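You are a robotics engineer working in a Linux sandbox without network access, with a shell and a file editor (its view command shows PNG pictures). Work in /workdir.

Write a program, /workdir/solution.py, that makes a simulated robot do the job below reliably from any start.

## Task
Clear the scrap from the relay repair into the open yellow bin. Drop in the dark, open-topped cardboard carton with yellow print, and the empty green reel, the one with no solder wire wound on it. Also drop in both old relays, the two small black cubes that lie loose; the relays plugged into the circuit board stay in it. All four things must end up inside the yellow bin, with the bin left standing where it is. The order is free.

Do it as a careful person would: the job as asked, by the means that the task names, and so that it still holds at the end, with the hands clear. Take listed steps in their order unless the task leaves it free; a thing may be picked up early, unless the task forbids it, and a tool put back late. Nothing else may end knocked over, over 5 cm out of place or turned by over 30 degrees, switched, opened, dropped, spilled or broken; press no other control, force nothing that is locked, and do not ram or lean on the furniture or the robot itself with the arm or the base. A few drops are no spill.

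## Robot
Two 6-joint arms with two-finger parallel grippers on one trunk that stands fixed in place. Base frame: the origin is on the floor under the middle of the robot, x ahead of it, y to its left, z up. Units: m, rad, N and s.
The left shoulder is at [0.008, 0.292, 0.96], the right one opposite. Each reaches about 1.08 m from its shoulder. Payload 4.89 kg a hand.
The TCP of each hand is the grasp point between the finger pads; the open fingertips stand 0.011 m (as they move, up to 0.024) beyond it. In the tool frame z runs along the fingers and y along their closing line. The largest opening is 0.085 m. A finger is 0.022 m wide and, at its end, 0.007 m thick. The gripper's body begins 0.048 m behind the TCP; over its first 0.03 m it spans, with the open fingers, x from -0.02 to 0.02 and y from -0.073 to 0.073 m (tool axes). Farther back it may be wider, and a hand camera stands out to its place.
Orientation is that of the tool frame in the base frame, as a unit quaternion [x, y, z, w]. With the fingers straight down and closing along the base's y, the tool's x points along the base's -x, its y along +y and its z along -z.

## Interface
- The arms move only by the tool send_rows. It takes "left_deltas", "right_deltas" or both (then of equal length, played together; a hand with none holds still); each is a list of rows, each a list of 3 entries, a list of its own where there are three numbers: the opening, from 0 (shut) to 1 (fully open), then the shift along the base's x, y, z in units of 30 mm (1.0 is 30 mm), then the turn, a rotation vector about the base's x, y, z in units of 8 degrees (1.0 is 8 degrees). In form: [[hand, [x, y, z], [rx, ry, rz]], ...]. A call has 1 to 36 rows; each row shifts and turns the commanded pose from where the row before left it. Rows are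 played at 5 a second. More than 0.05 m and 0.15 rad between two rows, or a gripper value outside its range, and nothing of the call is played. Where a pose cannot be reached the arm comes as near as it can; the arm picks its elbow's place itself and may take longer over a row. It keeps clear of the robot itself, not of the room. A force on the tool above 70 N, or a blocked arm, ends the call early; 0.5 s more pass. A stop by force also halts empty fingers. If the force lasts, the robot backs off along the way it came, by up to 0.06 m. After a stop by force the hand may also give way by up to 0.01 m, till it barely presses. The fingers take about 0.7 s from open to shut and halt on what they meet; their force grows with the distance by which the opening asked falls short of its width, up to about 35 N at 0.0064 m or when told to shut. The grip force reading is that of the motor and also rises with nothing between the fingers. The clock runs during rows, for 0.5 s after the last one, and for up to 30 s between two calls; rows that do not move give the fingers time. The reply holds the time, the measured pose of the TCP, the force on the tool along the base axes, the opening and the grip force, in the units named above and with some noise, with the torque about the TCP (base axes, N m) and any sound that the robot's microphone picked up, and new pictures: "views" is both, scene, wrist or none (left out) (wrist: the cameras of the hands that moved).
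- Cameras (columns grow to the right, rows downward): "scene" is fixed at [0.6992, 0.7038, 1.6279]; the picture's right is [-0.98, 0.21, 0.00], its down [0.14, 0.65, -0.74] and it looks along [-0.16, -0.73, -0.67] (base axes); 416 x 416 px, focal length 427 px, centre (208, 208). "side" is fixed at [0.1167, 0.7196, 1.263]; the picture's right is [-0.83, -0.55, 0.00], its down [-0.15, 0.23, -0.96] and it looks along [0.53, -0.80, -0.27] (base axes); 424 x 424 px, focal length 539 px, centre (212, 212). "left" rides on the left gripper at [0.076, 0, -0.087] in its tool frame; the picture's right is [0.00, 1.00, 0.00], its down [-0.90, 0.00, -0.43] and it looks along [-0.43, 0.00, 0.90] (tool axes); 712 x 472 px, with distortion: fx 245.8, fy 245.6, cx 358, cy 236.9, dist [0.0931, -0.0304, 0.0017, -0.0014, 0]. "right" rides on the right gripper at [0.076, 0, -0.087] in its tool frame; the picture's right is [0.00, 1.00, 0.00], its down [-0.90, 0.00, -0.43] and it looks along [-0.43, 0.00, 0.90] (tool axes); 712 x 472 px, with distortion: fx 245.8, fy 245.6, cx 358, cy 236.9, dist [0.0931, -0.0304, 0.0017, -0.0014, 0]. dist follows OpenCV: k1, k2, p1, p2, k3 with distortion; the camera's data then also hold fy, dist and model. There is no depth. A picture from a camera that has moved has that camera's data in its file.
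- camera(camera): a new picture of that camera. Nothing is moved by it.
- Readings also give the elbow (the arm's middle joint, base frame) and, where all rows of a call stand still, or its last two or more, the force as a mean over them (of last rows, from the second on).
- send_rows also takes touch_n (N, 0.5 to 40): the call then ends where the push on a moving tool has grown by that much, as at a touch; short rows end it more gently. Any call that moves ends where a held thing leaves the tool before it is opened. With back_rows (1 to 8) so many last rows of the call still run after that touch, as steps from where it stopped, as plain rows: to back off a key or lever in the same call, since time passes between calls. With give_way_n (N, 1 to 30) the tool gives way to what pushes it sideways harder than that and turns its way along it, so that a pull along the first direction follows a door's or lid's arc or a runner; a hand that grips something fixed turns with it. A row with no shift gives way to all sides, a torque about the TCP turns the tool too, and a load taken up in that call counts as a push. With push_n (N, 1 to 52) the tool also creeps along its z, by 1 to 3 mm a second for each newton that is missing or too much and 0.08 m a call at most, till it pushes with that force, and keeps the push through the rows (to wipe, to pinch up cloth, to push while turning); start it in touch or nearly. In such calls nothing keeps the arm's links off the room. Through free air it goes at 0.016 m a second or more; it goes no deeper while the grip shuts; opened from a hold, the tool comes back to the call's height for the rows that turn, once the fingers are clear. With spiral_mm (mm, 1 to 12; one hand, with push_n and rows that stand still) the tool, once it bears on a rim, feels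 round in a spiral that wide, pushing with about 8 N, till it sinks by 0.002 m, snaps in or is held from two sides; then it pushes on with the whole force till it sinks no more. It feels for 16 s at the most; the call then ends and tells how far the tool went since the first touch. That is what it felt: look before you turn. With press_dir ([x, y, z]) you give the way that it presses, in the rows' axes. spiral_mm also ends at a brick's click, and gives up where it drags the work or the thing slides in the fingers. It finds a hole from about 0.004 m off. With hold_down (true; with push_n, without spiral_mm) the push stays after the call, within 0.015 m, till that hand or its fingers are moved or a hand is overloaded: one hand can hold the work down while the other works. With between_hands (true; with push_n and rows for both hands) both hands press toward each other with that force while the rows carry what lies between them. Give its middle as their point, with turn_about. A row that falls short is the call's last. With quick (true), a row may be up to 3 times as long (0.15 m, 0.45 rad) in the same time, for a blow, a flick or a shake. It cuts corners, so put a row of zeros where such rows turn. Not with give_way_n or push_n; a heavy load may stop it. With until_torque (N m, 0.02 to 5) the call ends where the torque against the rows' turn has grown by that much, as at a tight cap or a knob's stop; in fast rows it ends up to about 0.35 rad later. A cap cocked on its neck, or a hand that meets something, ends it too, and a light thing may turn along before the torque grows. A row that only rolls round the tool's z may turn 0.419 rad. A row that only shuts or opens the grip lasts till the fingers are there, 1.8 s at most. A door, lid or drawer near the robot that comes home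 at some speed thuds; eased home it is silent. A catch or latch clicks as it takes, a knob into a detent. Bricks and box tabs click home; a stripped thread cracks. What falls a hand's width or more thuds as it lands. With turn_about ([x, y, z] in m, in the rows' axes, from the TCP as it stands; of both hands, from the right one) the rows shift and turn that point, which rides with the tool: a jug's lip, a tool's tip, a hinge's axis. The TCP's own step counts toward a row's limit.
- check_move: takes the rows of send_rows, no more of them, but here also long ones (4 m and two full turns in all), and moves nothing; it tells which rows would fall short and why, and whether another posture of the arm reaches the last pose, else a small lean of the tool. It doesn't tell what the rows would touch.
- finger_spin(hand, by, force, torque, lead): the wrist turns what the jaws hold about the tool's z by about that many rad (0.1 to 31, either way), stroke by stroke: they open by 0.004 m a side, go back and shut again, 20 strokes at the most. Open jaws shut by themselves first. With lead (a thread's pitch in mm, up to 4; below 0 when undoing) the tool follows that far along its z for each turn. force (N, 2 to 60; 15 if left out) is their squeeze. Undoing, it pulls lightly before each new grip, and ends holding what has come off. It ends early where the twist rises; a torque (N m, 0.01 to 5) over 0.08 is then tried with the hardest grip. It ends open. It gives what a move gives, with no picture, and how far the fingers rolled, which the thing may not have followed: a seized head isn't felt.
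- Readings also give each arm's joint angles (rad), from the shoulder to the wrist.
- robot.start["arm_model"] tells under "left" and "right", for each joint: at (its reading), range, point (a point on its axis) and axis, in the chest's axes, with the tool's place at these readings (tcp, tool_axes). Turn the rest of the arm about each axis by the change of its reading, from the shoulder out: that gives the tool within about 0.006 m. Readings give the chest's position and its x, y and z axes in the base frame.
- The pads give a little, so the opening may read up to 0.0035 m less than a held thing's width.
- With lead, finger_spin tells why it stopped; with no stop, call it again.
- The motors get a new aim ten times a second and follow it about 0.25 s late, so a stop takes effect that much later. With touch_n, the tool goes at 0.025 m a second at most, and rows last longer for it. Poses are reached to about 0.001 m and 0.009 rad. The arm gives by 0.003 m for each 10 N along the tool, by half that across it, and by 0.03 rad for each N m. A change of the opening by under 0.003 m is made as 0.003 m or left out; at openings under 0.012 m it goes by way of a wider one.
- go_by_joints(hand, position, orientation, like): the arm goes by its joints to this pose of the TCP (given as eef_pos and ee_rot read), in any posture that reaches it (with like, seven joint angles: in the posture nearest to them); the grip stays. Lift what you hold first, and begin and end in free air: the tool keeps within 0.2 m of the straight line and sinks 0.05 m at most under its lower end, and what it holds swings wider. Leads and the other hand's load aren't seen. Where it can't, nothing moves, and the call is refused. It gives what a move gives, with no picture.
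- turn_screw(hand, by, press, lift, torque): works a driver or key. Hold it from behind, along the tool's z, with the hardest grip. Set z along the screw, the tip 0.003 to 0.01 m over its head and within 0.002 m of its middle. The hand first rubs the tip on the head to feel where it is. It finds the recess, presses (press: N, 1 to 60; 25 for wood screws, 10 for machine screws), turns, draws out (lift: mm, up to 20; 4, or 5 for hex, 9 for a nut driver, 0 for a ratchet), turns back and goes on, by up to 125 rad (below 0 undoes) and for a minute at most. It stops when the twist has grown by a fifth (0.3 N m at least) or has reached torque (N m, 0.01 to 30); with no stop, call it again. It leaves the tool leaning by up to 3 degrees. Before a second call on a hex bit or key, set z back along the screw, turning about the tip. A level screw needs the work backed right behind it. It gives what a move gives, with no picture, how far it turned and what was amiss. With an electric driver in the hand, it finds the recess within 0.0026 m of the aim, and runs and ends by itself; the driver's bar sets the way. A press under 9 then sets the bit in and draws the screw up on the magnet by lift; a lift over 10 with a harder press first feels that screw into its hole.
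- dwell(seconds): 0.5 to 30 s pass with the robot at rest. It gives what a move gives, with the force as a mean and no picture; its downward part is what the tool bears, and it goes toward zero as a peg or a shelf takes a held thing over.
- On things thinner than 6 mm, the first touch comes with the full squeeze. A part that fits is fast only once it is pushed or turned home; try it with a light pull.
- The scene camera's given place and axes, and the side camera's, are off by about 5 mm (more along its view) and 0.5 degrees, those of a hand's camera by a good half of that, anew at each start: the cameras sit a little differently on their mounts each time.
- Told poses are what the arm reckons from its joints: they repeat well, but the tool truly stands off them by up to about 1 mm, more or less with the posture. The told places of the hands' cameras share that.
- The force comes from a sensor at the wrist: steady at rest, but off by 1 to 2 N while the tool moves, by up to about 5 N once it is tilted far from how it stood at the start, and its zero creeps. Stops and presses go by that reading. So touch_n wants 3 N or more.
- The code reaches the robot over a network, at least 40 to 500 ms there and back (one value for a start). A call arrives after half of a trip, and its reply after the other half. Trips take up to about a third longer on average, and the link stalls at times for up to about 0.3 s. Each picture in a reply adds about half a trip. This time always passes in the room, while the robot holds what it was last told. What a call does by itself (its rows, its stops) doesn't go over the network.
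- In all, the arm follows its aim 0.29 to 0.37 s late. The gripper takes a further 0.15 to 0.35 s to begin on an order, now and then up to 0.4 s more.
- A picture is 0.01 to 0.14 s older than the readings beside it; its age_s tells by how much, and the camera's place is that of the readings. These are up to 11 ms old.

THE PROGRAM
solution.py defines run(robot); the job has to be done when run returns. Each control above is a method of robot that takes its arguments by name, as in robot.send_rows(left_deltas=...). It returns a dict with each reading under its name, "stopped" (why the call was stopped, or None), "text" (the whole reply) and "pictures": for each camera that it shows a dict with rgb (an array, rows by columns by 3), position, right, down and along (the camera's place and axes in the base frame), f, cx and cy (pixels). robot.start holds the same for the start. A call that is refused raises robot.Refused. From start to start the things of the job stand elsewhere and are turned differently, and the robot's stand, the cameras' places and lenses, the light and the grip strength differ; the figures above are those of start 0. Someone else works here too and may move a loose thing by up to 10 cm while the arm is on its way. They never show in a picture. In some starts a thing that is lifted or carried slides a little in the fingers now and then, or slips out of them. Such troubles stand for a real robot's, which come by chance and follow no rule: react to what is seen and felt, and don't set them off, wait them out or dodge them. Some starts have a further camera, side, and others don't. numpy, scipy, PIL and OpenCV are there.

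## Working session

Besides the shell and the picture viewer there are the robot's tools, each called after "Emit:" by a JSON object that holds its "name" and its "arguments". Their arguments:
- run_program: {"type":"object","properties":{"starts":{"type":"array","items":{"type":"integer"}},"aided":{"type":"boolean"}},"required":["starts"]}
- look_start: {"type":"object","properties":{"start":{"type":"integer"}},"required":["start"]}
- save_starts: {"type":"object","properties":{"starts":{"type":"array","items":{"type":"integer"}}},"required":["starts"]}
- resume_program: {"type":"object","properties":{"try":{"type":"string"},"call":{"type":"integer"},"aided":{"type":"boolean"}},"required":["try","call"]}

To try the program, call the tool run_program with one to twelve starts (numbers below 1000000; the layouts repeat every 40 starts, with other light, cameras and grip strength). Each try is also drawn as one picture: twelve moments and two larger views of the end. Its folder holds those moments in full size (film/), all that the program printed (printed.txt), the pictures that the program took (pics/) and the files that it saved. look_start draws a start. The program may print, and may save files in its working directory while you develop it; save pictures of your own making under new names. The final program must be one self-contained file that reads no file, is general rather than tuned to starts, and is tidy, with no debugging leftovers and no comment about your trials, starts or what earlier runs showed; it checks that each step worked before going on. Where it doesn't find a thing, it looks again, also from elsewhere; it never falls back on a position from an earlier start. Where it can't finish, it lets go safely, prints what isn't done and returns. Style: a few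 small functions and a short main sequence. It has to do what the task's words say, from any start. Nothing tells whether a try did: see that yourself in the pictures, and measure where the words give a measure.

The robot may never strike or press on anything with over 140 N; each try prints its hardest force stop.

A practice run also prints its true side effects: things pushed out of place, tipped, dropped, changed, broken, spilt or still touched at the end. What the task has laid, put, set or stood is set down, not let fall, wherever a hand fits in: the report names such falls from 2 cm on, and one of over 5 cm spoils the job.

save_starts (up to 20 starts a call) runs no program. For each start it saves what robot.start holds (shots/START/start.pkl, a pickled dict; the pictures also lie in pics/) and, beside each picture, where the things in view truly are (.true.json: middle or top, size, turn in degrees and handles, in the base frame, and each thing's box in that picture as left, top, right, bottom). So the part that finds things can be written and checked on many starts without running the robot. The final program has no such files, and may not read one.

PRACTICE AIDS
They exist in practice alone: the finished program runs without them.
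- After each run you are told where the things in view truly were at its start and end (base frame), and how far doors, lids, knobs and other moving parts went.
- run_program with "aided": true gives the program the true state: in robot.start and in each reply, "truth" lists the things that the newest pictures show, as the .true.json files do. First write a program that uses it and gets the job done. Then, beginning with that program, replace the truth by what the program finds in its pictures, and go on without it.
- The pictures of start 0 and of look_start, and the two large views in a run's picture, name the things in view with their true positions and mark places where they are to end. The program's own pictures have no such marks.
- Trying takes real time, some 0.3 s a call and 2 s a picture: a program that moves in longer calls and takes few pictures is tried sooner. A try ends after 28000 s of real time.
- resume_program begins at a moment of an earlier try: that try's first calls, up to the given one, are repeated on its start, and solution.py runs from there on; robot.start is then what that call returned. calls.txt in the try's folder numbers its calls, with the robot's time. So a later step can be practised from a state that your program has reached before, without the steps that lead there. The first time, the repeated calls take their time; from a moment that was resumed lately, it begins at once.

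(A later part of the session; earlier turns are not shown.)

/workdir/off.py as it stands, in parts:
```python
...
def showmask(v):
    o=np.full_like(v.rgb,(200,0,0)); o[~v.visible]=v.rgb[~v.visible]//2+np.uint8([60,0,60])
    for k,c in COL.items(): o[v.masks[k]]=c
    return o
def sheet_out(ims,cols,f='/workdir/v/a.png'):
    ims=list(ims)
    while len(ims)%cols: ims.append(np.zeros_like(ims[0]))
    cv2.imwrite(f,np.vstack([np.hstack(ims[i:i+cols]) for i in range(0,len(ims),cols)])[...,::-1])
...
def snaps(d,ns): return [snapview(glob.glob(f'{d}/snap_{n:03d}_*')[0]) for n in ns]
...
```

Emit:
{"name": "run_program", "arguments": {"starts": [208,209,210,211,212,213]}}

```text
start 208: the program ran to its end; ended at 408 s after 194 calls; force stops 0; side effects: none; picture: runs/016_start208/film.png
truly, at the start (base frame, m): box of wood screws middle [0.712, -0.212, 0.876], turned 36.0 degrees; scrap parts bin middle [0.673, 0.135, 0.9], turned 176.0 degrees; empty reel middle [0.744, -0.014, 0.862], turned -136.0 degrees; old relay middle [0.894, -0.053, 0.861], turned 15.0 degrees; old relay middle [0.916, -0.051, 0.861], turned -135.0 degrees
truly, at the end (base frame, m): box of wood screws middle [0.672, 0.135, 0.893], turned 89.0 degrees; scrap parts bin middle [0.673, 0.136, 0.9], turned 176.0 degrees; empty reel middle [0.668, 0.191, 0.865], turned -101.0 degrees; old relay middle [0.707, 0.183, 0.862], turned 149.0 degrees; old relay middle [0.633, 0.219, 0.862], turned -34.0 degrees
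truly, parts that move: test key slides from 0 (shut) to 2 (open) mm: -0 at the start, -0 to -0 on the way, -0 at the end; cover flap turns from 0 (shut) to 110 (open) degrees: -0 at the start, -0 to -0 on the way, -0 at the end; black tweezers leg turns from 0 (shut) to 2 (open) degrees: -0 at the start, -0 to -0 on the way, -0 at the end; key ring turns from -70 (shut) to 70 (open) degrees: -0 at the start, -0 to -0 on the way, -0 at the end
Setback: the carton no longer lies where it was seen.
Setback: injected carton.
All four things are in the bin.

start 209: the program ran to its end; ended at 394 s after 170 calls; force stops 0; side effects: none; picture: runs/016_start209/film.png
truly, at the start (base frame, m): box of wood screws middle [0.572, -0.234, 0.876], turned -118.0 degrees; scrap parts bin middle [0.587, 0.444, 0.9], turned 86.0 degrees; empty reel middle [0.494, -0.009, 0.862], turned -123.0 degrees; old relay middle [0.794, 0.047, 0.861], turned 15.0 degrees; old relay middle [0.816, 0.049, 0.861], turned -135.0 degrees
truly, at the end (base frame, m): box of wood screws middle [0.585, 0.443, 0.893], turned 172.0 degrees; scrap parts bin middle [0.587, 0.444, 0.9], turned 86.0 degrees; empty reel middle [0.641, 0.439, 0.865], turned 176.0 degrees; old relay middle [0.648, 0.405, 0.862], turned -105.0 degrees; old relay middle [0.635, 0.475, 0.862], turned -163.0 degrees
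truly, parts that move: test key slides from 0 (shut) to 2 (open) mm: -0 at the start, -0 to -0 on the way, -0 at the end; meter dial turns from 0 (shut) to 120 (open) degrees: 0 at the start, 0 to 0 on the way, 0 at the end; volt dial turns from 0 (shut) to 270 (open) degrees: 0 at the start, 0 to 0 on the way, 0 at the end; black tweezers leg turns from 0 (shut) to 2 (open) degrees: -0 at the start, -0 to -0 on the way, -0 at the end; spray button slides from 0 (shut) to 3 (open) mm: -0 at the start, -0 to -0 on the way, -0 at the end; key ring turns from -70 (shut) to 70 (open) degrees: -0 at the start, -0 to -0 on the way, -0 at the end; cover flap turns from 0 (shut) to 110 (open) degrees: -0 at the start, -0 to -0 on the way, -0 at the end; station power key slides from 0 (shut) to 2 (open) mm: -0 at the start, -0 to -0 on the way, -0 at the end
Setback: the left arm did not arrive: stopped in row 9 (left hand): the held thing left the tool; the commanded pose is 
All four things are in the bin.

start 210: the program ran to its end; ended at 526 s after 261 calls; force stops 0; side effects: none; picture: runs/016_start210/film.png
truly, at the start (base frame, m): box of wood screws middle [0.554, -0.324, 0.876], turned 128.0 degrees; scrap parts bin middle [0.67, 0.314, 0.9], turned 32.0 degrees; empty reel middle [0.717, 0.053, 0.862], turned 159.0 degrees; old relay middle [0.844, -0.003, 0.861], turned 15.0 degrees; old relay middle [0.866, -0.001, 0.861], turned -135.0 degrees; red test clip middle [0.812, -0.228, 0.858], turned -90.0 degrees
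truly, at the end (base frame, m): box of wood screws middle [0.72, 0.13, 0.906], turned -41.0 degrees; scrap parts bin middle [0.67, 0.314, 0.9], turned 32.0 degrees; empty reel middle [0.684, 0.29, 0.865], turned -163.0 degrees; old relay middle [0.682, 0.257, 0.862], turned -132.0 degrees; old relay middle [0.726, 0.279, 0.862], turned 129.0 degrees
truly, parts that move: test key slides from 0 (shut) to 2 (open) mm: -0 at the start, -0 to -0 on the way, -0 at the end; meter dial turns from 0 (shut) to 120 (open) degrees: 0 at the start, 0 to 0 on the way, 0 at the end; black tweezers leg turns from 0 (shut) to 2 (open) degrees: -0 at the start, -0 to -0 on the way, -0 at the end; cover flap turns from 0 (shut) to 110 (open) degrees: -0 at the start, -0 to -0 on the way, -0 at the end; key ring turns from -70 (shut) to 70 (open) degrees: -0 at the start, -0 to -0 on the way, -0 at the end; station power key slides from 0 (shut) to 2 (open) mm: -0 at the start, -0 to -0 on the way, -0 at the end; heat dial turns from 0 (shut) to 270 (open) degrees: 108 at the start, 108 to 108 on the way, 108 at the end; curing start key slides from 0 (shut) to 2 (open) mm: -0 at the start, -0 to -0 on the way, -0 at the end
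Setback: injected carton.
Setback: the carton no longer lies where it was seen.
Setback: the carton no longer lies where it was seen.
Setback: the carton no longer lies where it was seen.
Setback: the carton no longer lies where it was seen.
Setback: the carton no longer lies where it was seen.
Setback: the carton no longer lies where it was seen.
Setback: the carton no longer lies where it was seen.
Setback: the carton no longer lies where it was seen.
Setback: the carton no longer lies where it was seen.
Not done, not seen in the bin: carton.

start 211: the program ran to its end; ended at 425 s after 189 calls; force stops 0; side effects: none; picture: runs/016_start211/film.png
truly, at the start (base frame, m): box of wood screws middle [0.612, -0.42, 0.876], turned -173.0 degrees; scrap parts bin middle [0.705, 0.177, 0.9], turned 179.0 degrees; empty reel middle [0.697, -0.04, 0.862], turned -46.0 degrees; old relay middle [0.844, -0.003, 0.861], turned 15.0 degrees; old relay middle [0.866, -0.001, 0.861], turned -135.0 degrees; new relay middle [0.836, 0.097, 0.863], turned -96.0 degrees
truly, at the end (base frame, m): box of wood screws middle [0.706, 0.179, 0.893], turned -94.0 degrees; scrap parts bin middle [0.705, 0.177, 0.9], turned 179.0 degrees; empty reel middle [0.712, 0.239, 0.865], turned -37.0 degrees; old relay middle [0.68, 0.253, 0.862], turned 94.0 degrees; old relay middle [0.742, 0.24, 0.862], turned -107.0 degrees
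truly, parts that move: test key slides from 0 (shut) to 2 (open) mm: -0 at the start, -0 to -0 on the way, -0 at the end; meter dial turns from 0 (shut) to 120 (open) degrees: 0 at the start, 0 to 0 on the way, 0 at the end; black tweezers leg turns from 0 (shut) to 2 (open) degrees: -0 at the start, -0 to -0 on the way, -0 at the end; cover flap turns from 0 (shut) to 110 (open) degrees: -0 at the start, -0 to -0 on the way, -0 at the end; key ring turns from -70 (shut) to 70 (open) degrees: -0 at the start, -0 to -0 on the way, -0 at the end; station power key slides from 0 (shut) to 2 (open) mm: -0 at the start, -0 to -0 on the way, -0 at the end; heat dial turns from 0 (shut) to 270 (open) degrees: 108 at the start, 108 to 108 on the way, 108 at the end
Setback: the reel no longer lies where it was seen.
Setback: the right arm did not arrive: stopped in row 26 (right hand): the held thing left the tool; the commanded pose 
All four things are in the bin.

start 212: the program ran to its end; ended at 686 s after 327 calls; force stops 0; side effects: none; picture: runs/016_start212/film.png
truly, at the start (base frame, m): box of wood screws middle [0.681, -0.303, 0.876], turned -1.0 degrees; scrap parts bin middle [0.662, 0.261, 0.9], turned 1.0 degrees; empty reel middle [0.503, 0.089, 0.862], turned -87.0 degrees; old relay middle [0.794, -0.004, 0.861], turned 15.0 degrees; old relay middle [0.816, -0.002, 0.861], turned -135.0 degrees
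truly, at the end (base frame, m): box of wood screws middle [0.64, 0.13, 0.903], turned 87.0 degrees; scrap parts bin middle [0.66, 0.271, 0.9], turned -3.0 degrees; empty reel middle [0.659, 0.238, 0.865], turned -86.0 degrees; old relay middle [0.69, 0.212, 0.862], turned -154.0 degrees; old relay middle [0.63, 0.213, 0.862], turned 25.0 degrees
truly, parts that move: test key slides from 0 (shut) to 2 (open) mm: -0 at the start, -0 to -0 on the way, -0 at the end; meter dial turns from 0 (shut) to 120 (open) degrees: 0 at the start, 0 to 0 on the way, 0 at the end; volt dial turns from 0 (shut) to 270 (open) degrees: 0 at the start, 0 to 0 on the way, 0 at the end; black tweezers leg turns from 0 (shut) to 2 (open) degrees: -0 at the start, -0 to -0 on the way, -0 at the end; station power key slides from 0 (shut) to 2 (open) mm: -0 at the start, -0 to -0 on the way, -0 at the end; heat dial turns from 0 (shut) to 270 (open) degrees: 108 at the start, 108 to 108 on the way, 108 at the end; cover flap turns from 0 (shut) to 110 (open) degrees: -0 at the start, -0 to -0 on the way, -0 at the end; key ring turns from -70 (shut) to 70 (open) degrees: -0 at the start, -0 to -0 on the way, -0 at the end
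Setback: injected carton.
Setback: the fingers met something on their way to the carton.
Setback: the carton no longer lies where it was seen.
Setback: the carton no longer lies where it was seen.
Setback: the fingers met something on their way to the carton.
Setback: the carton no longer lies where it was seen.
Setback: the carton no longer lies where it was seen.
Setback: the fingers met something on their way to the carton.
Setback: the fingers met something on their way to the carton.
Setback: the fingers met something on their way to the carton.
Not done, not seen in the bin: carton.

start 213: the program ran to its end; ended at 320 s after 148 calls; force stops 0; side effects: none; picture: runs/016_start213/film.png
truly, at the start (base frame, m): box of wood screws middle [0.598, -0.372, 0.876], turned -86.0 degrees; scrap parts bin middle [0.57, 0.376, 0.9], turned 141.0 degrees; empty reel middle [0.572, 0.16, 0.862], turned -79.0 degrees; old relay middle [0.794, 0.046, 0.861], turned 15.0 degrees; old relay middle [0.816, 0.048, 0.861], turned -135.0 degrees; red test clip middle [0.762, -0.178, 0.858], turned -90.0 degrees; new relay middle [0.786, 0.147, 0.863], turned -96.0 degrees
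truly, at the end (base frame, m): box of wood screws middle [0.564, 0.344, 0.898], turned -129.0 degrees; scrap parts bin middle [0.571, 0.376, 0.9], turned 141.0 degrees; empty reel middle [0.572, 0.433, 0.865], turned -107.0 degrees; old relay middle [0.62, 0.411, 0.862], turned -65.0 degrees; old relay middle [0.594, 0.452, 0.862], turned 117.0 degrees
truly, parts that move: test key slides from 0 (shut) to 2 (open) mm: -0 at the start, -0 to -0 on the way, -0 at the end; meter dial turns from 0 (shut) to 120 (open) degrees: 0 at the start, 0 to 0 on the way, 0 at the end; volt dial turns from 0 (shut) to 270 (open) degrees: 0 at the start, 0 to 0 on the way, 0 at the end; black tweezers leg turns from 0 (shut) to 2 (open) degrees: -0 at the start, -0 to -0 on the way, -0 at the end; spray button slides from 0 (shut) to 3 (open) mm: -0 at the start, -0 to -0 on the way, -0 at the end; key ring turns from -70 (shut) to 70 (open) degrees: -0 at the start, -0 to -0 on the way, -0 at the end; cover flap turns from 0 (shut) to 110 (open) degrees: -0 at the start, -0 to -0 on the way, -0 at the end; station power key slides from 0 (shut) to 2 (open) mm: -0 at the start, -0 to -0 on the way, -0 at the end
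Setback: injected carton.
All four things are in the bin.
```

```bash
cd /workdir && grep -n "INJECT" runs/016_start210/log.txt runs/016_start212/log.txt; awk '/INJECT/{f=1} f' runs/016_start210/log.txt | cut -c1-260 | head -60
```

```text
runs/016_start210/log.txt:100:INJECT drop carton at [0.67  0.215 0.173] bin-local [ 0.085 -0.05 ]
runs/016_start212/log.txt:100:INJECT drop carton at [0.639 0.178 0.173] bin-local [ 0.083 -0.024]
INJECT drop carton at [0.67  0.215 0.173] bin-local [ 0.085 -0.05 ]
PRINT Setback: injected carton.
  send left 3 {} [ 0.719  0.314  0.236  0.54  -0.005 -0.005] w 0.0851 F [-0.4, -0.2, -0.3]  
  look v31 left [ 0.719  0.314  0.236  0.54  -0.005 -0.005] t 300.5
  look v32 left [ 0.719  0.314  0.235 -0.462  0.004  0.001] t 304.4
  binagree 0.98
candidates [carton, [v31, v32], ] -> [carton/upright(0.7180,0.0992,99|0.78), carton/on its side(0.9589,0.4692,-3|0.81), carton/on its side(0.8580,0.1660,90|0.78), carton/on its side(0.8736,0.7010,-178|0.74)] 1.1s
  send left 3 {} [ 0.67   0.214  0.236  0.387  0.004 -0.001] w 0.0851 F [-0.6, 0.3, -0.1]  
  look v33 left [ 0.67   0.214  0.236  0.387  0.004 -0.001] t 311.0
  look v34 left [ 0.67   0.215  0.236 -0.614 -0.003  0.003] t 315.0
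candidates [carton, [v33, v34], ] -> [carton/on its side(0.9597,0.4643,-3|0.74), carton/on its side(1.0420,0.4777,-180|0.72), carton/on its end(0.8418,0.5723,34|0.61), carton/on its end(0.9742,-0.0699,-155|0.61), carton/on its end(0.8076,0.0976,124|0.62)] 0.8s
examine [carton, [0.67  0.215 0.   ], [right, left], ] -> [] 1.4s
  send left 3 {} [0.96  0.482 0.286 0.715 0.392 0.089] w 0.0851 F [-0.8, -0.6, -0.5]  
  look v35 left [0.96  0.482 0.286 0.715 0.391 0.088] t 322.8
  look v36 left [ 0.96   0.482  0.286 -0.28   0.39   0.083] t 326.7
candidates [carton, [v35, v36], ] -> [carton/upright(0.9634,0.4848,-179|0.82)] 0.2s
examine [carton, [0.96  0.482 3.156], [right, left], ] -> [carton/upright(0.9634,0.4848,-179|0.82)] 0.8s
best_plan [[carton/upright(0.9634,0.4848,-179|0.82)], [right, left], , 0.0] -> [Grasp[left carton/upright(0.9634,0.4848,-179|0.82) [ 0.912  0.483  0.049  1.585 -0.074  0.031] c0.023], into_bin] 1.4s
  send left 3 {} [ 0.96   0.482  0.286 -0.28   0.39   0.083] w 0.04 F [-0.5, -0.6, -0.5]  
  look v37 left [ 0.912  0.484  0.105  1.586 -0.074  0.036] t 337.5
  hover [carton/upright(0.9634,0.4848,-179|0.82)] -> [carton/upside down(0.9666,0.4768,-179|0.73)] shift 8.6
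PRINT Setback: the carton no longer lies where it was seen.
  send left 3 {} [0.963 0.485 0.199 0.719 0.241 0.054] w 0.0851 F [-0.5, -0.2, -0.5]  
  look v38 left [0.963 0.485 0.199 0.719 0.241 0.054] t 345.6
  look v39 left [ 0.964  0.485  0.198 -0.279  0.242  0.051] t 349.7
candidates [carton, [v38, v39], ] -> [carton/upright(0.9642,0.4847,-1|0.80), carton/upright(0.9253,0.1979,33|0.52)] 0.4s
examine [carton, [0.963 0.485 0.   ], [right, left], ] -> [carton/upright(0.9642,0.4847,-1|0.80)] 1.0s
best_plan [[carton/upright(0.9642,0.4847,-1|0.80)], [right, left], , 0.02] -> [Grasp[left carton/upright(0.9642,0.4847,-1|0.80) [ 0.913  0.485  0.049  1.556 -0.074  0.038] c0.028], into_bin] 1.3s
  send left 3 {} [ 0.964  0.485  0.198 -0.279  0.242  0.051] w 0.0396 F [-0.5, -0.2, -0.1]  
  look v40 left [ 0.912  0.485  0.105  1.555 -0.073  0.04 ] t 359.9
  hover [carton/upright(0.9642,0.4847,-1|0.80)] -> [carton/upside down(0.9674,0.4767,-1|0.72)] shift 8.6
PRINT Setback: the carton no longer lies where it was seen.
  send left 3 {} [0.964 0.486 0.198 0.721 0.244 0.053] w 0.0851 F [-0.6, -0.4, -0.4]  
  look v41 left [0.964 0.486 0.198 0.721 0.244 0.053] t 367.9
  look v42 left [ 0.964  0.485  0.199 -0.281  0.247  0.054] t 371.8
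candidates [carton, [v41, v42], ] -> [carton/upright(0.9637,0.4847,0|0.80), carton/upright(0.9271,0.1977,34|0.52)] 0.5s
examine [carton, [0.963 0.485 0.   ], [right, left], ] -> [carton/upright(0.9637,0.4847,0|0.80)] 1.1s
best_plan [[carton/upright(0.9637,0.4847,0|0.80)], [right, left], , 0.04] -> [Grasp[left carton/upright(0.9637,0.4847,0|0.80) [ 0.913  0.484  0.049 -1.571 -0.074  0.035] c0.041], into_bin] 1.4s
  send left 3 {} [ 0.964  0.485  0.199 -0.281  0.247  0.054] w 0.0403 F [-0.2, -0.3, -0.6]  
  look v43 left [ 0.913  0.483  0.104 -1.572 -0.076  0.04 ] t 381.3
  hover [carton/upright(0.9637,0.4847,0|0.80)] -> [carton/upside down(0.9685,0.4927,0|0.75)] shift 9.3
PRINT Setback: the carton no longer lies where it was seen.
  send left 3 {} [0.964 0.484 0.198 0.714 0.242 0.052] w 0.0851 F [-0.4, -0.3, -0.7]  
  look v44 left [0.964 0.484 0.198 0.714 0.242 0.052] t 391.8
  look v45 left [ 0.964  0.483  0.199 -0.277  0.246  0.055] t 395.6
candidates [carton, [v44, v45], ] -> [carton/upright(0.9638,0.4845,-1|0.80), carton/upright(0.9262,0.1955,34|0.53)] 0.4s
examine [carton, [0.964 0.484 0.   ], [right, left], ] -> [carton/upright(0.9638,0.4845,-1|0.80)] 1.0s
best_plan [[carton/upright(0.9638,0.4845,-1|0.80)], [right, left], , 0.06] -> [Grasp[left carton/upright(0.9638,0.4845,-1|0.80) [ 0.913  0.484  0.049 -1.583 -0.074  0.037] c0.048], into_bin] 1.3s
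  send left 3 {} [ 0.964  0.483  0.199 -0.277  0.246  0.055] w 0.0407 F [-0.4, -0.2, -0.1]  
  look v46 left [ 0.913  0.485  0.105 -1.586 -0.075  0.039] t 405.2
  hover [carton/upright(0.9638,0.4845,-1|0.80)] -> [carton/upside down(0.9686,0.4925,4|0.74)] shift 9.3
PRINT Setback: the carton no longer lies where it was seen.
  send left 3 {} [0.965 0.485 0.199 0.717 0.24  0.056] w 0.0851 F [-0.4, -0.2, -0.5]  
  look v47 left [0.965 0.485 0.199 0.717 0.24  0.056] t 415.6
  look v48 left [ 0.964  0.485  0.199 -0.279  0.242  0.053] t 419.5
candidates [carton, [v47, v48], ] -> [carton/upright(0.9626,0.4847,0|0.80), carton/upright(0.9276,0.1979,34|0.53)] 0.7s
examine [carton, [0.964 0.484 0.   ], [right, left], ] -> [carton/upright(0.9626,0.4847,0|0.80)] 1.3s
best_plan [[carton/upright(0.9626,0.4847,0|0.80)], [right, left], , 0.0] -> [Grasp[left carton/upright(0.9626,0.4847,0|0.80) [ 0.911  0.484  0.049  1.571 -0.074  0.035] c0.023], into_bin] 1.5s
  send left 3 {} [ 0.964  0.485  0.199 -0.279  0.242  0.053] w 0.0407 F [-0.5, -0.5, -0.5]  
  look v49 left [ 0.911  0.485  0.103  1.575 -0.079  0.039] t 430.2
```

View /workdir/runs/016_start210/film.png

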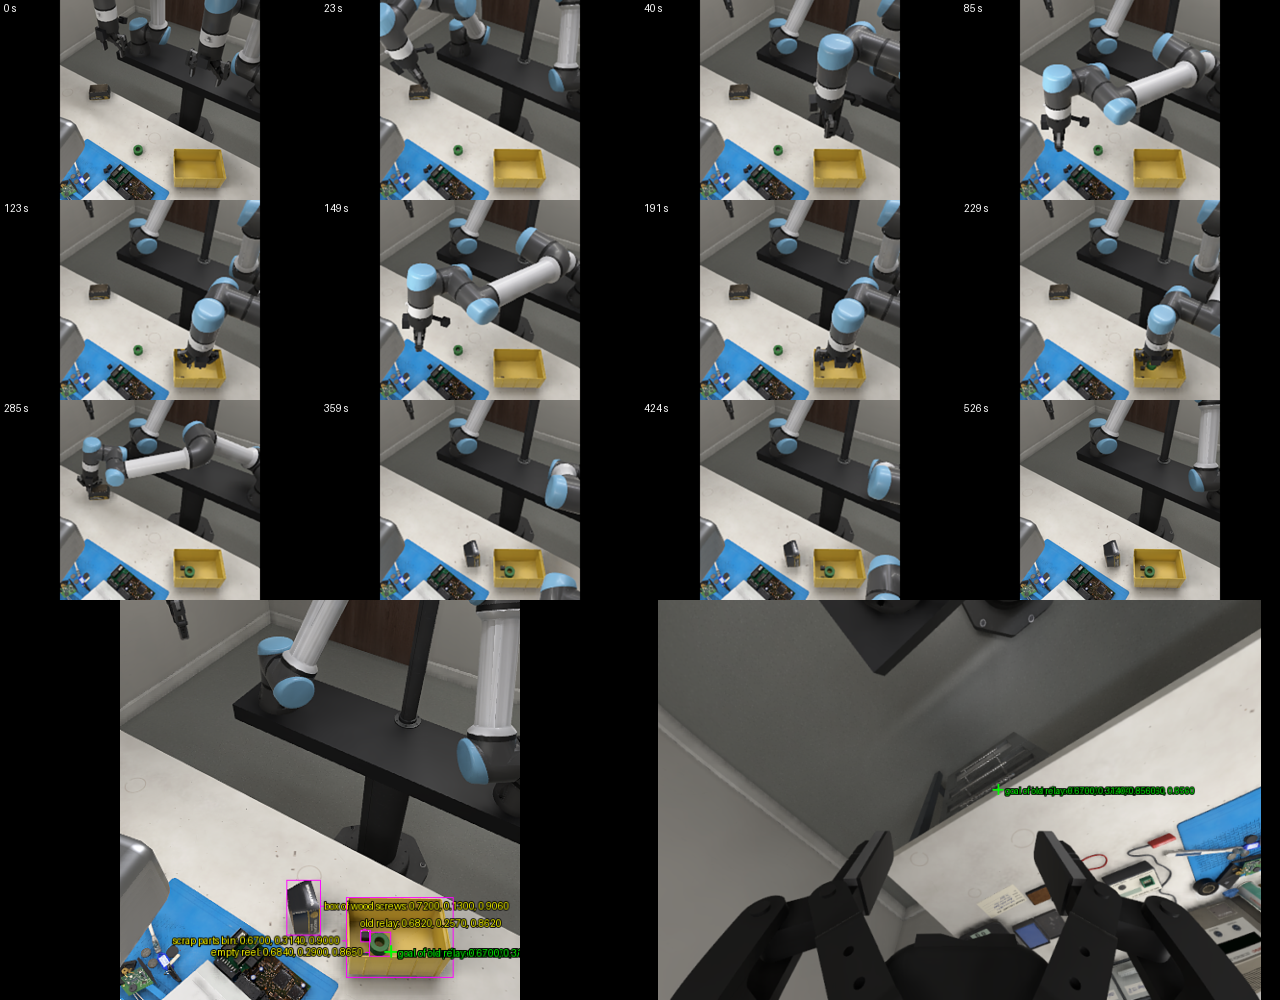

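```bash
cd /workdir && cat off.py
```

```text
import glob, pickle, sys, time, importlib
import numpy as np, cv2
src=''.join(open(f).read() for f in sorted(glob.glob('/workdir/s[0-9]_*.py')))
open('/workdir/sol_mod.py','w').write(src)
from sol_mod import *
import sol_mod as S
np.set_printoptions(precision=1,suppress=True,linewidth=160)
def load(f): return pickle.load(open(f,'rb'))
def mkview(p,mount=np.zeros(6),bench=0.85):
    pose=np.array(p['pose'],float)
    if pose[2]>0.7: pose=raised(pose,-bench)
    v=View(p,mount,bench,[carried(pose,b) for b in hand_blocks(p['width'])]); v.p=p; return v
COL=dict(bench=(255,255,255),mat=(60,140,255),yellow=(255,220,0),green=(0,200,0),dark=(0,0,0))
def showmask(v):
    o=np.full_like(v.rgb,(200,0,0)); o[~v.visible]=v.rgb[~v.visible]//2+np.uint8([60,0,60])
    for k,c in COL.items(): o[v.masks[k]]=c
    return o
def sheet_out(ims,cols,f='/workdir/v/a.png'):
    ims=list(ims)
    while len(ims)%cols: ims.append(np.zeros_like(ims[0]))
    cv2.imwrite(f,np.vstack([np.hstack(ims[i:i+cols]) for i in range(0,len(ims),cols)])[...,::-1])
def snapview(f):
    p=load(f); pose=raised(np.array(p['pose'],float),-p['bench'])
    v=View(p,p['mount'],p['bench'],[carried(pose,b) for b in (*hand_blocks(p['width']),*p['load'])]); v.p=p; return v
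def snaps(d,ns): return [snapview(glob.glob(f'{d}/snap_{n:03d}_*')[0]) for n in ns]
def outline(v,things,im=None,col=(255,0,255)):
    im=v.rgb.copy() if im is None else im
    for t in things:
        s=v.silhouette(t.parts); im[grown(s,1)&~s]=col
    return im
```

```bash
cd /workdir && cat > q3.py <<'E'
from off import *
d='runs/016_start210'
vs=snaps(d,[31,33,34,35])
ims=[]
for v in vs: ims+= [v.rgb, showmask(v)]
sheet_out(ims,2)
E
python q3.py; awk '/INJECT/{f=1} f' runs/016_start212/log.txt | cut -c1-260 | head -48
```

```text
INJECT drop carton at [0.639 0.178 0.173] bin-local [ 0.083 -0.024]
PRINT Setback: injected carton.
  send left 3 {} [ 0.712  0.261  0.236  0.46   0.    -0.002] w 0.0848 F [-0.3, 0.2, 0.4]  
  look v31 left [ 0.712  0.261  0.236  0.46   0.    -0.002] t 335.6
  look v32 left [ 0.712  0.261  0.235 -0.538  0.002  0.001] t 340.1
  binagree 0.85
candidates [carton, [v31, v32], ] -> [carton/upright(0.6337,0.1285,89|0.87), carton/on its side(0.9141,0.4676,-1|0.76), carton/upside down(0.9072,-0.0868,91|0.67)] 1.4s
  send left 3 {} [0.639 0.178 0.236 0.317 0.    0.   ] w 0.0848 F [-0.1, 0.4, 0.5]  
  look v33 left [0.639 0.178 0.236 0.317 0.    0.   ] t 347.9
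  look v34 left [ 0.639  0.178  0.236 -0.681  0.     0.   ] t 352.5
candidates [carton, [v33, v34], ] -> [carton/on its side(0.6442,0.1365,76|0.83), carton/upright(0.9157,0.4864,1|0.86), carton/on its end(0.9700,-0.1566,164|0.63)] 0.8s
examine [carton, [0.639 0.178 0.   ], [right, left], ] -> [carton/on its side(0.6442,0.1365,76|0.83)] 1.4s
best_plan [[carton/on its side(0.6442,0.1365,76|0.83)], [right, left], , 0.0] -> [Grasp[left carton/on its side(0.6442,0.1365,76|0.83) [0.644 0.137 0.055 1.323 0.    0.   ] c0.015], into_bin] 1.1s
  send left 3 {} [ 0.639  0.178  0.236 -0.681  0.     0.   ] w 0.0848 F [-0.5, 0.6, 0.5]  
  look v35 left [0.644 0.136 0.11  1.321 0.004 0.001] t 363.1
  hover [carton/on its side(0.6442,0.1365,76|0.83)] -> [carton/on its end(0.6410,0.1317,87|0.77)] shift 5.8
  send left 12 {'touch_n': 5} [0.644 0.136 0.083 1.321 0.    0.003] w 0.0853 F [-0.2, -0.7, 1.1] STOP stopped in row 8 (left hand): the force on the tool changed by as much as was asked; the commanded pose now lies on the row's line, as far along as the tool g
PRINT Setback: the fingers met something on their way to the carton.
  send left 3 {} [ 0.712  0.261  0.236  0.462 -0.005  0.005] w 0.0848 F [0.0, 0.3, 0.7]  
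  look v36 left [ 0.712  0.261  0.236  0.462 -0.005  0.005] t 374.8
  look v37 left [ 0.713  0.26   0.236 -0.534  0.     0.   ] t 379.4
  binagree 0.85
candidates [carton, [v36, v37], ] -> [carton/upright(0.6359,0.1250,91|0.89), carton/on its side(0.9144,0.4671,0|0.76), carton/upside down(0.9065,-0.0835,91|0.62)] 1.1s
  send left 3 {} [ 0.644  0.136  0.235  0.249 -0.     0.002] w 0.0848 F [0.0, 0.3, 0.6]  
  look v38 left [ 0.644  0.136  0.235  0.249 -0.     0.002] t 386.9
  look v39 left [ 0.645  0.136  0.235 -0.741 -0.001  0.003] t 391.5
candidates [carton, [v38, v39], ] -> [carton/on its side(0.6444,0.1337,79|0.84), carton/on its end(0.8495,-0.2864,91|0.64)] 0.7s
examine [carton, [0.644 0.136 0.   ], [right, left], ] -> [carton/on its side(0.6444,0.1337,79|0.84)] 1.3s
best_plan [[carton/on its side(0.6444,0.1337,79|0.84)], [right, left], , 0.02] -> [Grasp[left carton/on its side(0.6444,0.1337,79|0.84) [ 0.644  0.134  0.055 -1.771  0.     0.   ] c0.025], into_bin] 1.1s
  send left 3 {} [ 0.645  0.136  0.235 -0.741 -0.001  0.003] w 0.0848 F [-0.4, 0.3, 0.6]  
  look v40 left [ 0.644  0.134  0.11  -1.771 -0.007  0.002] t 400.3
  hover [carton/on its side(0.6444,0.1337,79|0.84)] -> [carton/upside down(0.6332,0.1305,90|0.81)] shift 11.6
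PRINT Setback: the carton no longer lies where it was seen.
  send left 3 {} [ 0.713  0.261  0.236  0.458  0.002 -0.001] w 0.0848 F [-0.8, 0.0, 0.7]  
  look v41 left [ 0.713  0.261  0.236  0.458  0.002 -0.001] t 410.6
  look v42 left [ 0.712  0.261  0.236 -0.538  0.005  0.003] t 415.1
  binagree 0.85
candidates [carton, [v41, v42], ] -> [carton/upright(0.6362,0.1250,90|0.89), carton/on its side(0.9142,0.4654,-2|0.76), carton/upright(0.9264,-0.1058,36|0.63)] 0.9s
  send left 3 {} [ 0.644  0.133  0.236  0.253 -0.002  0.004] w 0.0848 F [-0.1, 0.9, 0.2]  
  look v43 left [ 0.644  0.133  0.236  0.253 -0.002  0.004] t 422.5
  look v44 left [ 0.644  0.134  0.235 -0.747  0.     0.   ] t 427.0
candidates [carton, [v43, v44], ] -> [carton/on its side(0.6451,0.1325,80|0.84), carton/on its end(0.8494,-0.2858,92|0.64)] 0.9s
examine [carton, [0.644 0.134 0.   ], [right, left], ] -> [carton/on its side(0.6451,0.1325,80|0.84)] 1.5s
best_plan [[carton/on its side(0.6451,0.1325,80|0.84)], [right, left], , 0.04] -> [Grasp[left carton/on its side(0.6451,0.1325,80|0.84) [ 0.645  0.132  0.055 -1.744  0.     0.   ] c0.034], into_bin] 1.2s
  send left 3 {} [ 0.644  0.134  0.235 -0.747  0.     0.   ] w 0.0848 F [-0.5, 0.2, 0.5]  
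  look v45 left [ 0.646  0.133  0.111 -1.742 -0.004  0.002] t 436.1
  hover [carton/on its side(0.6451,0.1325,80|0.84)] -> [carton/upside down(0.6339,0.1325,92|0.81)] shift 11.2
PRINT Setback: the carton no longer lies where it was seen.
```

View /workdir/v/a.png

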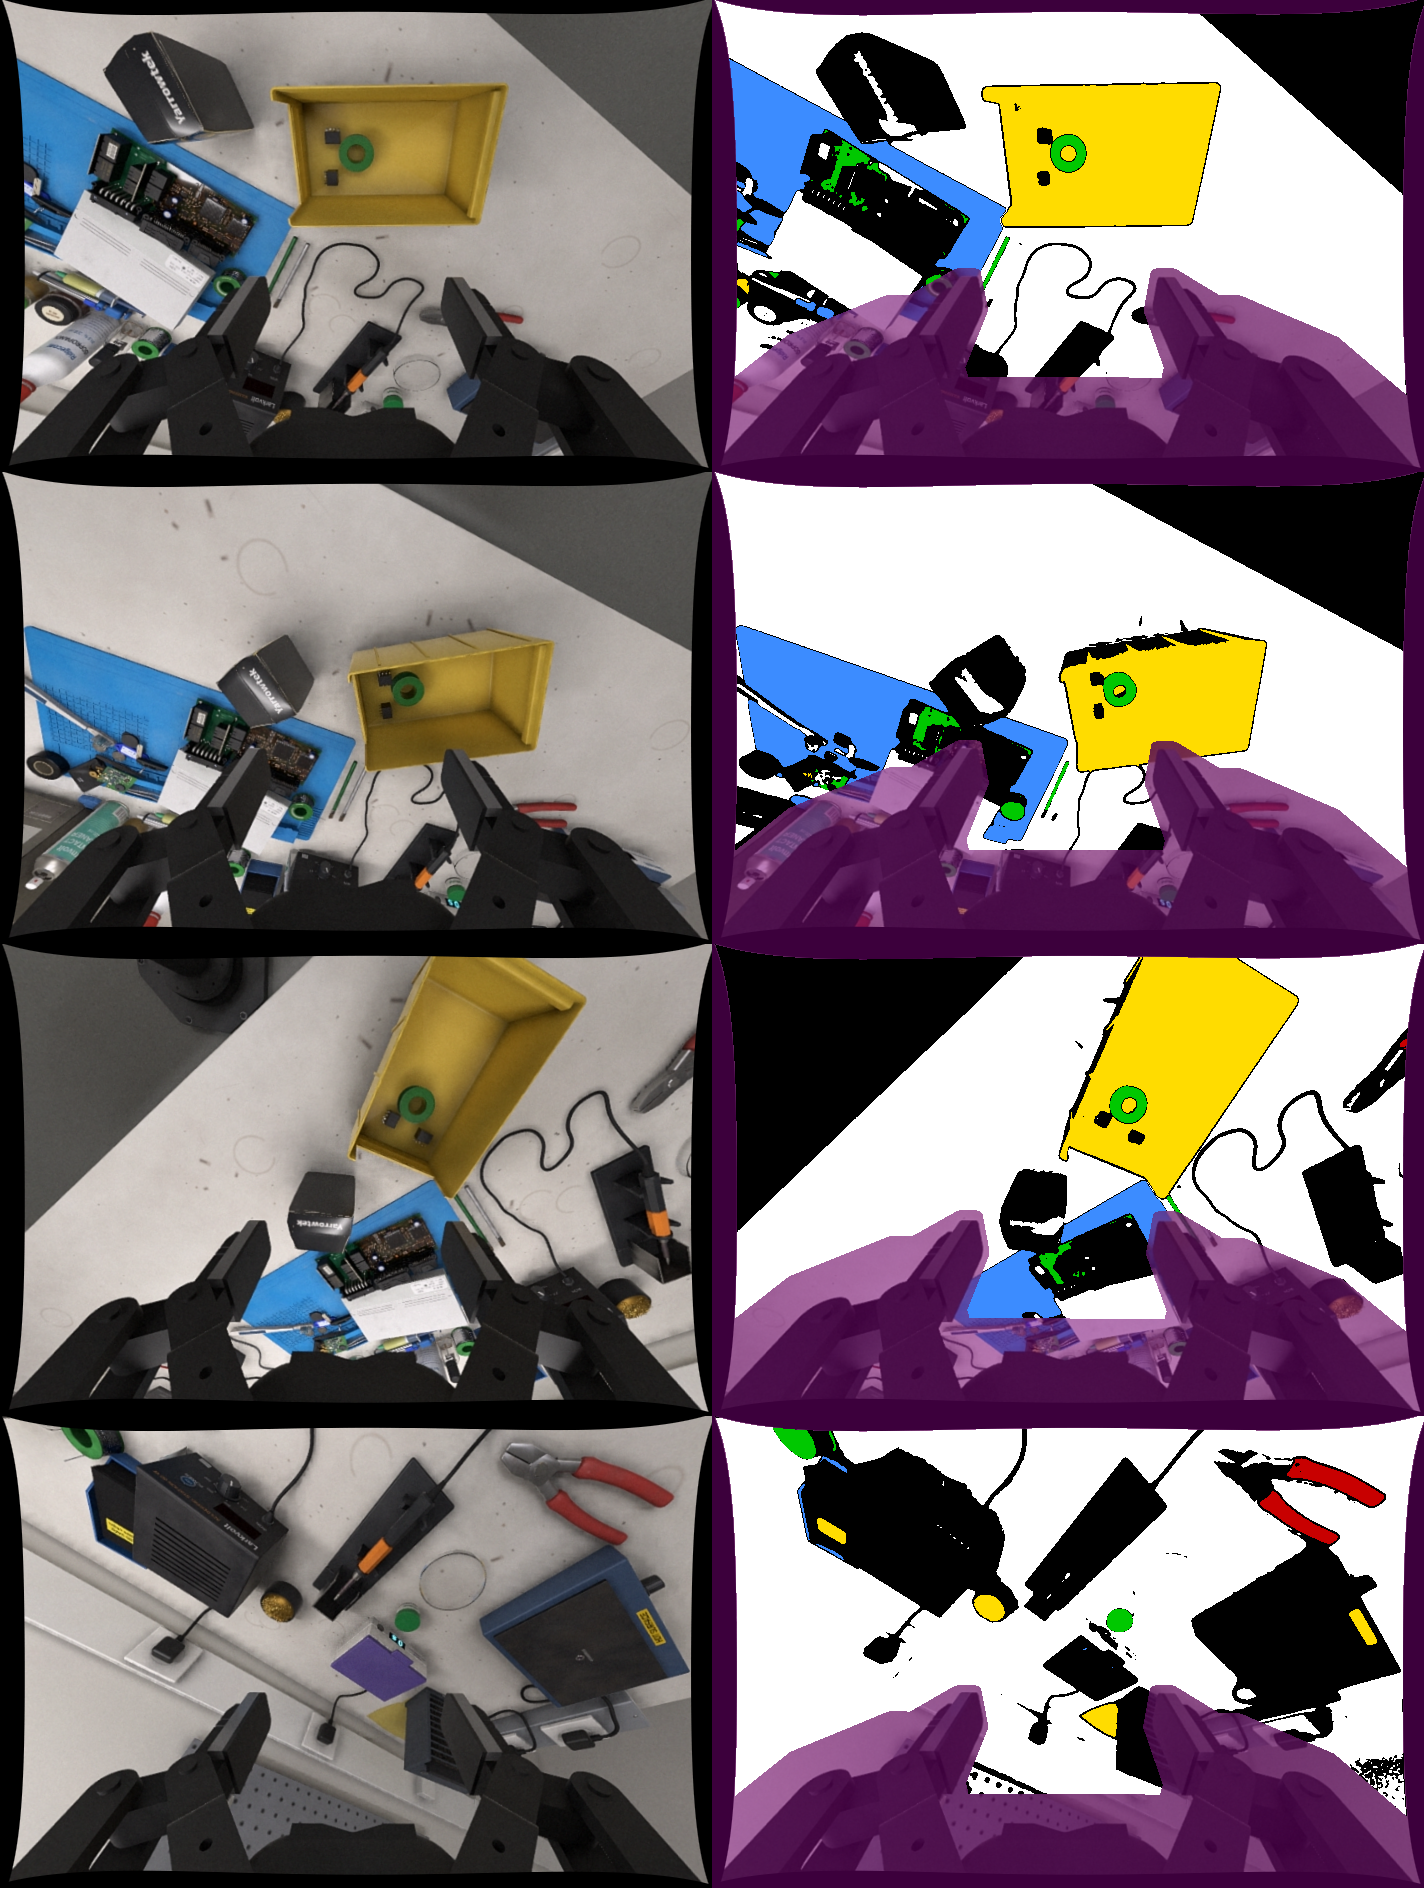

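```bash
cd /workdir && for d in runs/01[0-2]_start*; do echo -n "$(basename $d) "; grep -m1 "^candidates \[carton" $d/log.txt | sed 's/.*-> //' | cut -c1-150; done | head -40; echo; grep -h -B2 "held thing left" runs/01[0-6]_start*/log.txt | grep "send.*STOP" | cut -c1-110
```

```text
010_start124 [carton/upright(0.5879,-0.1772,71|0.89), carton/upright(0.9161,0.4319,-179|0.79), carton/upright(0.9004,-0.6148,-180|0.78), carton/upright(0.9300,-0.5
010_start125 [carton/upright(0.5704,-0.3337,67|0.91), carton/upright(0.9650,0.4836,-179|0.77), carton/upright(0.9861,-0.4509,3|0.78), carton/upside down(0.9356,-0.
010_start127 [carton/upright(0.5609,-0.2997,29|0.93), carton/upright(1.0304,0.4322,-1|0.75), carton/upright(0.9839,-0.5042,1|0.72), carton/upside down(0.9203,0.655
010_start131 [carton/upright(0.6107,-0.4205,9|0.91), carton/upright(0.9629,0.4805,-1|0.77), carton/upright(0.9365,-0.5823,90|0.75), carton/upright(0.9986,-0.4523,-
010_start132 [carton/upright(0.6817,-0.3036,-178|0.87), carton/upright(0.9114,0.4826,0|0.77), carton/upright(0.8930,0.7325,92|0.92), carton/upright(0.8903,-0.5793,
010_start133 [carton/upright(0.5974,-0.3732,94|0.93), carton/upright(0.9129,0.5264,-179|0.76), carton/on its side(0.8828,-0.5304,90|0.70), carton/upright(0.9293,-0
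010_start134 [carton/upright(0.5829,-0.0247,51|0.93), carton/upright(0.9136,0.5289,0|0.76), carton/upright(0.9307,-0.4023,-179|0.75), carton/upright(0.8897,-0.5301
010_start136 [carton/upright(0.4995,-0.2873,11|0.93), carton/upright(0.9115,0.4310,-179|0.77), carton/upside down(0.9193,-0.4983,-177|0.74), carton/upright(0.8729,
010_start137 [carton/upright(0.5007,-0.1430,-24|0.93), carton/upright(0.9127,0.4819,0|0.76), carton/upright(0.8743,0.7081,3|0.91), carton/upright(0.9299,-0.4518,-1
010_start138 [carton/upright(0.5687,-0.1119,67|0.90), carton/upright(0.9646,0.5289,-1|0.74), carton/upright(1.0545,0.5320,0|0.75), carton/upright(0.9831,-0.4048,5|
010_start25 [carton/upright(0.6185,-0.3711,-16|0.92), carton/upright(1.0130,0.4801,1|0.76), carton/upright(0.9896,-0.5832,91|0.76), carton/upright(1.0281,-0.4528,
010_start8 [carton/upright(0.7125,-0.2116,36|0.93), carton/upright(1.0139,0.4319,-179|0.75), carton/upright(1.0326,-0.5033,-176|0.77), carton/on its side(0.8969,
011_start139 [carton/upright(0.6553,-0.1458,95|0.90), carton/upright(0.9126,0.4818,179|0.76), carton/upright(0.8910,0.7308,91|0.93), carton/upright(0.9289,-0.4521,
011_start140 [carton/upright(0.6605,-0.1488,72|0.91), carton/upright(0.9815,-0.4512,-178|0.78), carton/upright(0.9406,-0.5827,87|0.72), carton/upright(1.0536,0.482
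011_start141 [carton/upright(0.6144,-0.2665,27|0.92), carton/upright(0.9125,0.4832,-1|0.77), carton/upright(0.8928,0.7330,90|0.92), carton/upright(0.9315,-0.4518,1
011_start142 [carton/upright(0.6626,-0.1955,78|0.90), carton/upright(1.0134,0.5273,-179|0.77), carton/upright(0.9869,-0.5356,88|0.75), carton/upright(1.0291,-0.403
011_start143 [carton/upright(0.6396,-0.2364,83|0.91), carton/on its side(1.0284,0.4730,-1|0.73), carton/upright(0.9917,-0.5830,88|0.78), carton/upright(1.0303,-0.4
011_start144 [carton/upright(0.6320,-0.3823,87|0.92), carton/upright(0.9634,0.4825,-179|0.77), carton/upright(0.9982,-0.4511,-0|0.76), carton/upright(0.9407,-0.580
011_start146 [carton/upright(0.6380,-0.3759,11|0.91), carton/upright(0.9688,0.5283,1|0.75), carton/upright(0.9858,-0.4054,7|0.71), carton/upright(0.9405,-0.5322,89
011_start147 [carton/upright(0.7038,-0.2162,54|0.91), carton/upright(0.9611,0.4822,179|0.77), carton/upright(1.0010,-0.4416,-4|0.73), carton/upright(0.9381,-0.5767
011_start148 [carton/upright(0.6285,-0.4445,100|0.93), carton/upright(0.9632,0.4806,-1|0.77), carton/upright(1.0028,-0.4513,1|0.75), carton/upright(0.9387,-0.5801,
011_start149 [carton/upright(0.5823,-0.2913,31|0.94), carton/upright(0.9641,0.5279,2|0.74), carton/upright(0.9837,-0.4049,-173|0.71), carton/upright(0.9415,-0.5329
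011_start150 [carton/upright(0.6574,-0.1634,62|0.90), carton/upright(0.9598,0.4814,-180|0.76), carton/upright(1.0021,-0.4494,-176|0.75), carton/upright(0.9367,-0.5
011_start151 [carton/upright(0.5831,-0.2042,118|0.93), carton/upright(0.9635,0.4795,-179|0.76), carton/upright(0.9815,-0.4532,3|0.77), carton/upright(0.9387,-0.582
012_start152 [carton/upright(0.5251,-0.4551,121|0.89), carton/upright(0.9128,0.4834,-1|0.77), carton/upside down(0.8871,0.7246,91|0.93), carton/upright(0.8894,-0.5
012_start153 [carton/upright(0.7360,-0.0428,93|0.89), carton/upright(0.9659,0.5271,-1|0.75), carton/upright(0.9670,-0.3948,84|0.71), carton/upright(0.9392,-0.5310,
012_start154 [carton/upright(0.7063,-0.2416,11|0.93), carton/upright(1.0133,0.4294,2|0.74), carton/upright(1.0296,-0.5042,6|0.74), carton/upright(0.9016,0.0321,81|
012_start155 [carton/upright(0.6418,-0.2936,74|0.90), carton/upright(1.0343,0.4810,-0|0.79), carton/upright(0.9888,-0.5828,89|0.79), carton/upright(1.0328,-0.4553,
012_start156 [carton/upright(0.6314,-0.4467,51|0.94), carton/upright(0.9635,0.4821,-179|0.77), carton/upright(0.9816,-0.4539,6|0.78), carton/upright(0.9404,-0.5824
012_start157 [carton/upright(0.6006,-0.1849,83|0.92), carton/upright(1.0132,0.5307,-179|0.75), carton/upright(0.9891,-0.5304,88|0.75), carton/upright(1.0204,-0.392
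012_start159 [carton/upright(0.6565,-0.1232,19|0.94), carton/upright(0.9646,0.4814,-1|0.77), carton/upright(0.9822,-0.4527,3|0.78), carton/upside down(0.9359,-0.57
012_start160 [carton/upright(0.6996,-0.4732,172|0.88), carton/upright(0.9803,-0.4530,1|0.77), carton/upright(1.0568,0.4827,0|0.74), carton/upright(0.9395,-0.5840,8
012_start162 [carton/upright(0.5574,-0.3352,-4|0.91), carton/upright(0.9126,0.4801,0|0.76), carton/upside down(0.8862,0.7210,89|0.91), carton/upside down(0.8844,-0
012_start169 [carton/upright(0.5725,-0.2351,64|0.90), carton/upright(0.9119,0.5283,179|0.75), carton/upright(0.9254,-0.4014,-176|0.76), carton/upside down(0.8844,-
012_start170 [carton/upright(0.5528,-0.3248,127|0.94), carton/upright(0.9624,0.4817,179|0.77), carton/upright(0.9808,-0.4530,1|0.78), carton/upside down(0.9353,-0.
012_start175 [carton/upright(0.6124,-0.3169,65|0.91), carton/upright(0.9609,0.4813,179|0.77), carton/upright(0.9787,-0.4501,-179|0.79), carton/upside down(0.9342,-

  send right 28 {} [ 0.71   0.002  0.193 -0.341  0.067  0.19 ] w 0.0 F [-1.4, -0.1, -0.6] STOP stopped in row 
  send left 30 {} [ 0.586  0.439  0.067  0.05   0.002 -0.006] w 0.0285 F [0.5, -0.3, -0.3] STOP stopped in row
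  send right 49 {} [ 0.57  -0.181  0.104  0.511  0.018  0.233] w 0.0 F [0.1, 0.0, -1.2] STOP stopped in row 14
  send left 49 {} [ 0.607 -0.05   0.101 -1.377  0.032 -0.037] w 0.0 F [-1.1, -1.3, 0.5] STOP stopped in row 18
  send left 38 {} [ 0.632  0.202  0.15  -1.304  0.002 -0.001] w 0.022 F [-0.2, 0.3, -0.2] STOP stopped in row 
  send right 38 {} [ 0.66  -0.225  0.099 -0.344  0.068  0.202] w 0.0 F [0.9, 0.7, 0.2] STOP stopped in row 5 (
  send right 38 {} [ 0.682 -0.159  0.099 -0.581  0.099  0.165] w 0.0 F [0.4, 1.0, 0.2] STOP stopped in row 11 
  send left 38 {} [ 0.616 -0.136  0.098 -0.163  0.038  0.216] w 0.0 F [-0.2, -0.4, -1.2] STOP stopped in row 5
  send left 41 {} [ 0.529  0.102  0.053 -1.015 -0.008  0.002] w 0.0 F [0.1, -0.2, 0.4] STOP stopped in row 8 (
  send left 38 {} [ 0.649  0.267  0.053 -1.472  0.003  0.   ] w 0.0 F [0.0, 0.0, -0.2] STOP stopped in row 22 
  send left 48 {} [ 0.599 -0.152  0.099 -0.617  0.121  0.174] w 0.0 F [-0.1, 0.2, 1.7] STOP stopped in row 5 (
  send left 48 {} [ 0.623  0.246  0.123 -1.51   0.201  0.009] w 0.0 F [-0.2, 0.4, 0.8] STOP stopped in row 28 
  send left 38 {} [ 0.716 -0.056  0.1    0.575  0.151 -0.227] w 0.0 F [0.5, -0.2, -0.6] STOP stopped in row 18
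  send left 29 {} [ 0.681  0.062  0.138 -1.344 -0.001 -0.002] w 0.0 F [-0.1, -0.5, 0.3] STOP stopped in row 6 
  send left 27 {} [ 0.704  0.244  0.153 -0.216 -0.    -0.004] w 0.0092 F [0.4, -0.3, 0.3] STOP stopped in row 
  send right 28 {} [ 0.662  0.228  0.157  2.176 -0.059  0.216] w 0.0268 F [0.2, -0.6, 0.3] STOP stopped in row
  send left 38 {} [ 0.729  0.036  0.098 -1.196  0.198  0.074] w 0.0 F [-1.1, 0.9, 1.0] STOP stopped in row 12 
  send left 34 {} [ 0.629  0.024  0.053 -1.119 -0.01  -0.005] w 0.0168 F [-0.4, -0.8, -0.5] STOP stopped in ro
  send left 28 {} [ 0.545 -0.158  0.098 -0.525 -0.096 -0.18 ] w 0.0 F [0.0, -1.3, -0.9] STOP stopped in row 8 
  send left 37 {} [ 0.604 -0.087  0.098 -0.745  0.13   0.147] w 0.0 F [-0.5, 0.1, -0.5] STOP stopped in row 9 
  send right 37 {} [ 0.676 -0.017  0.099 -0.264  0.042  0.178] w 0.0 F [-0.3, -0.2, 0.2] STOP stopped in row 2
```

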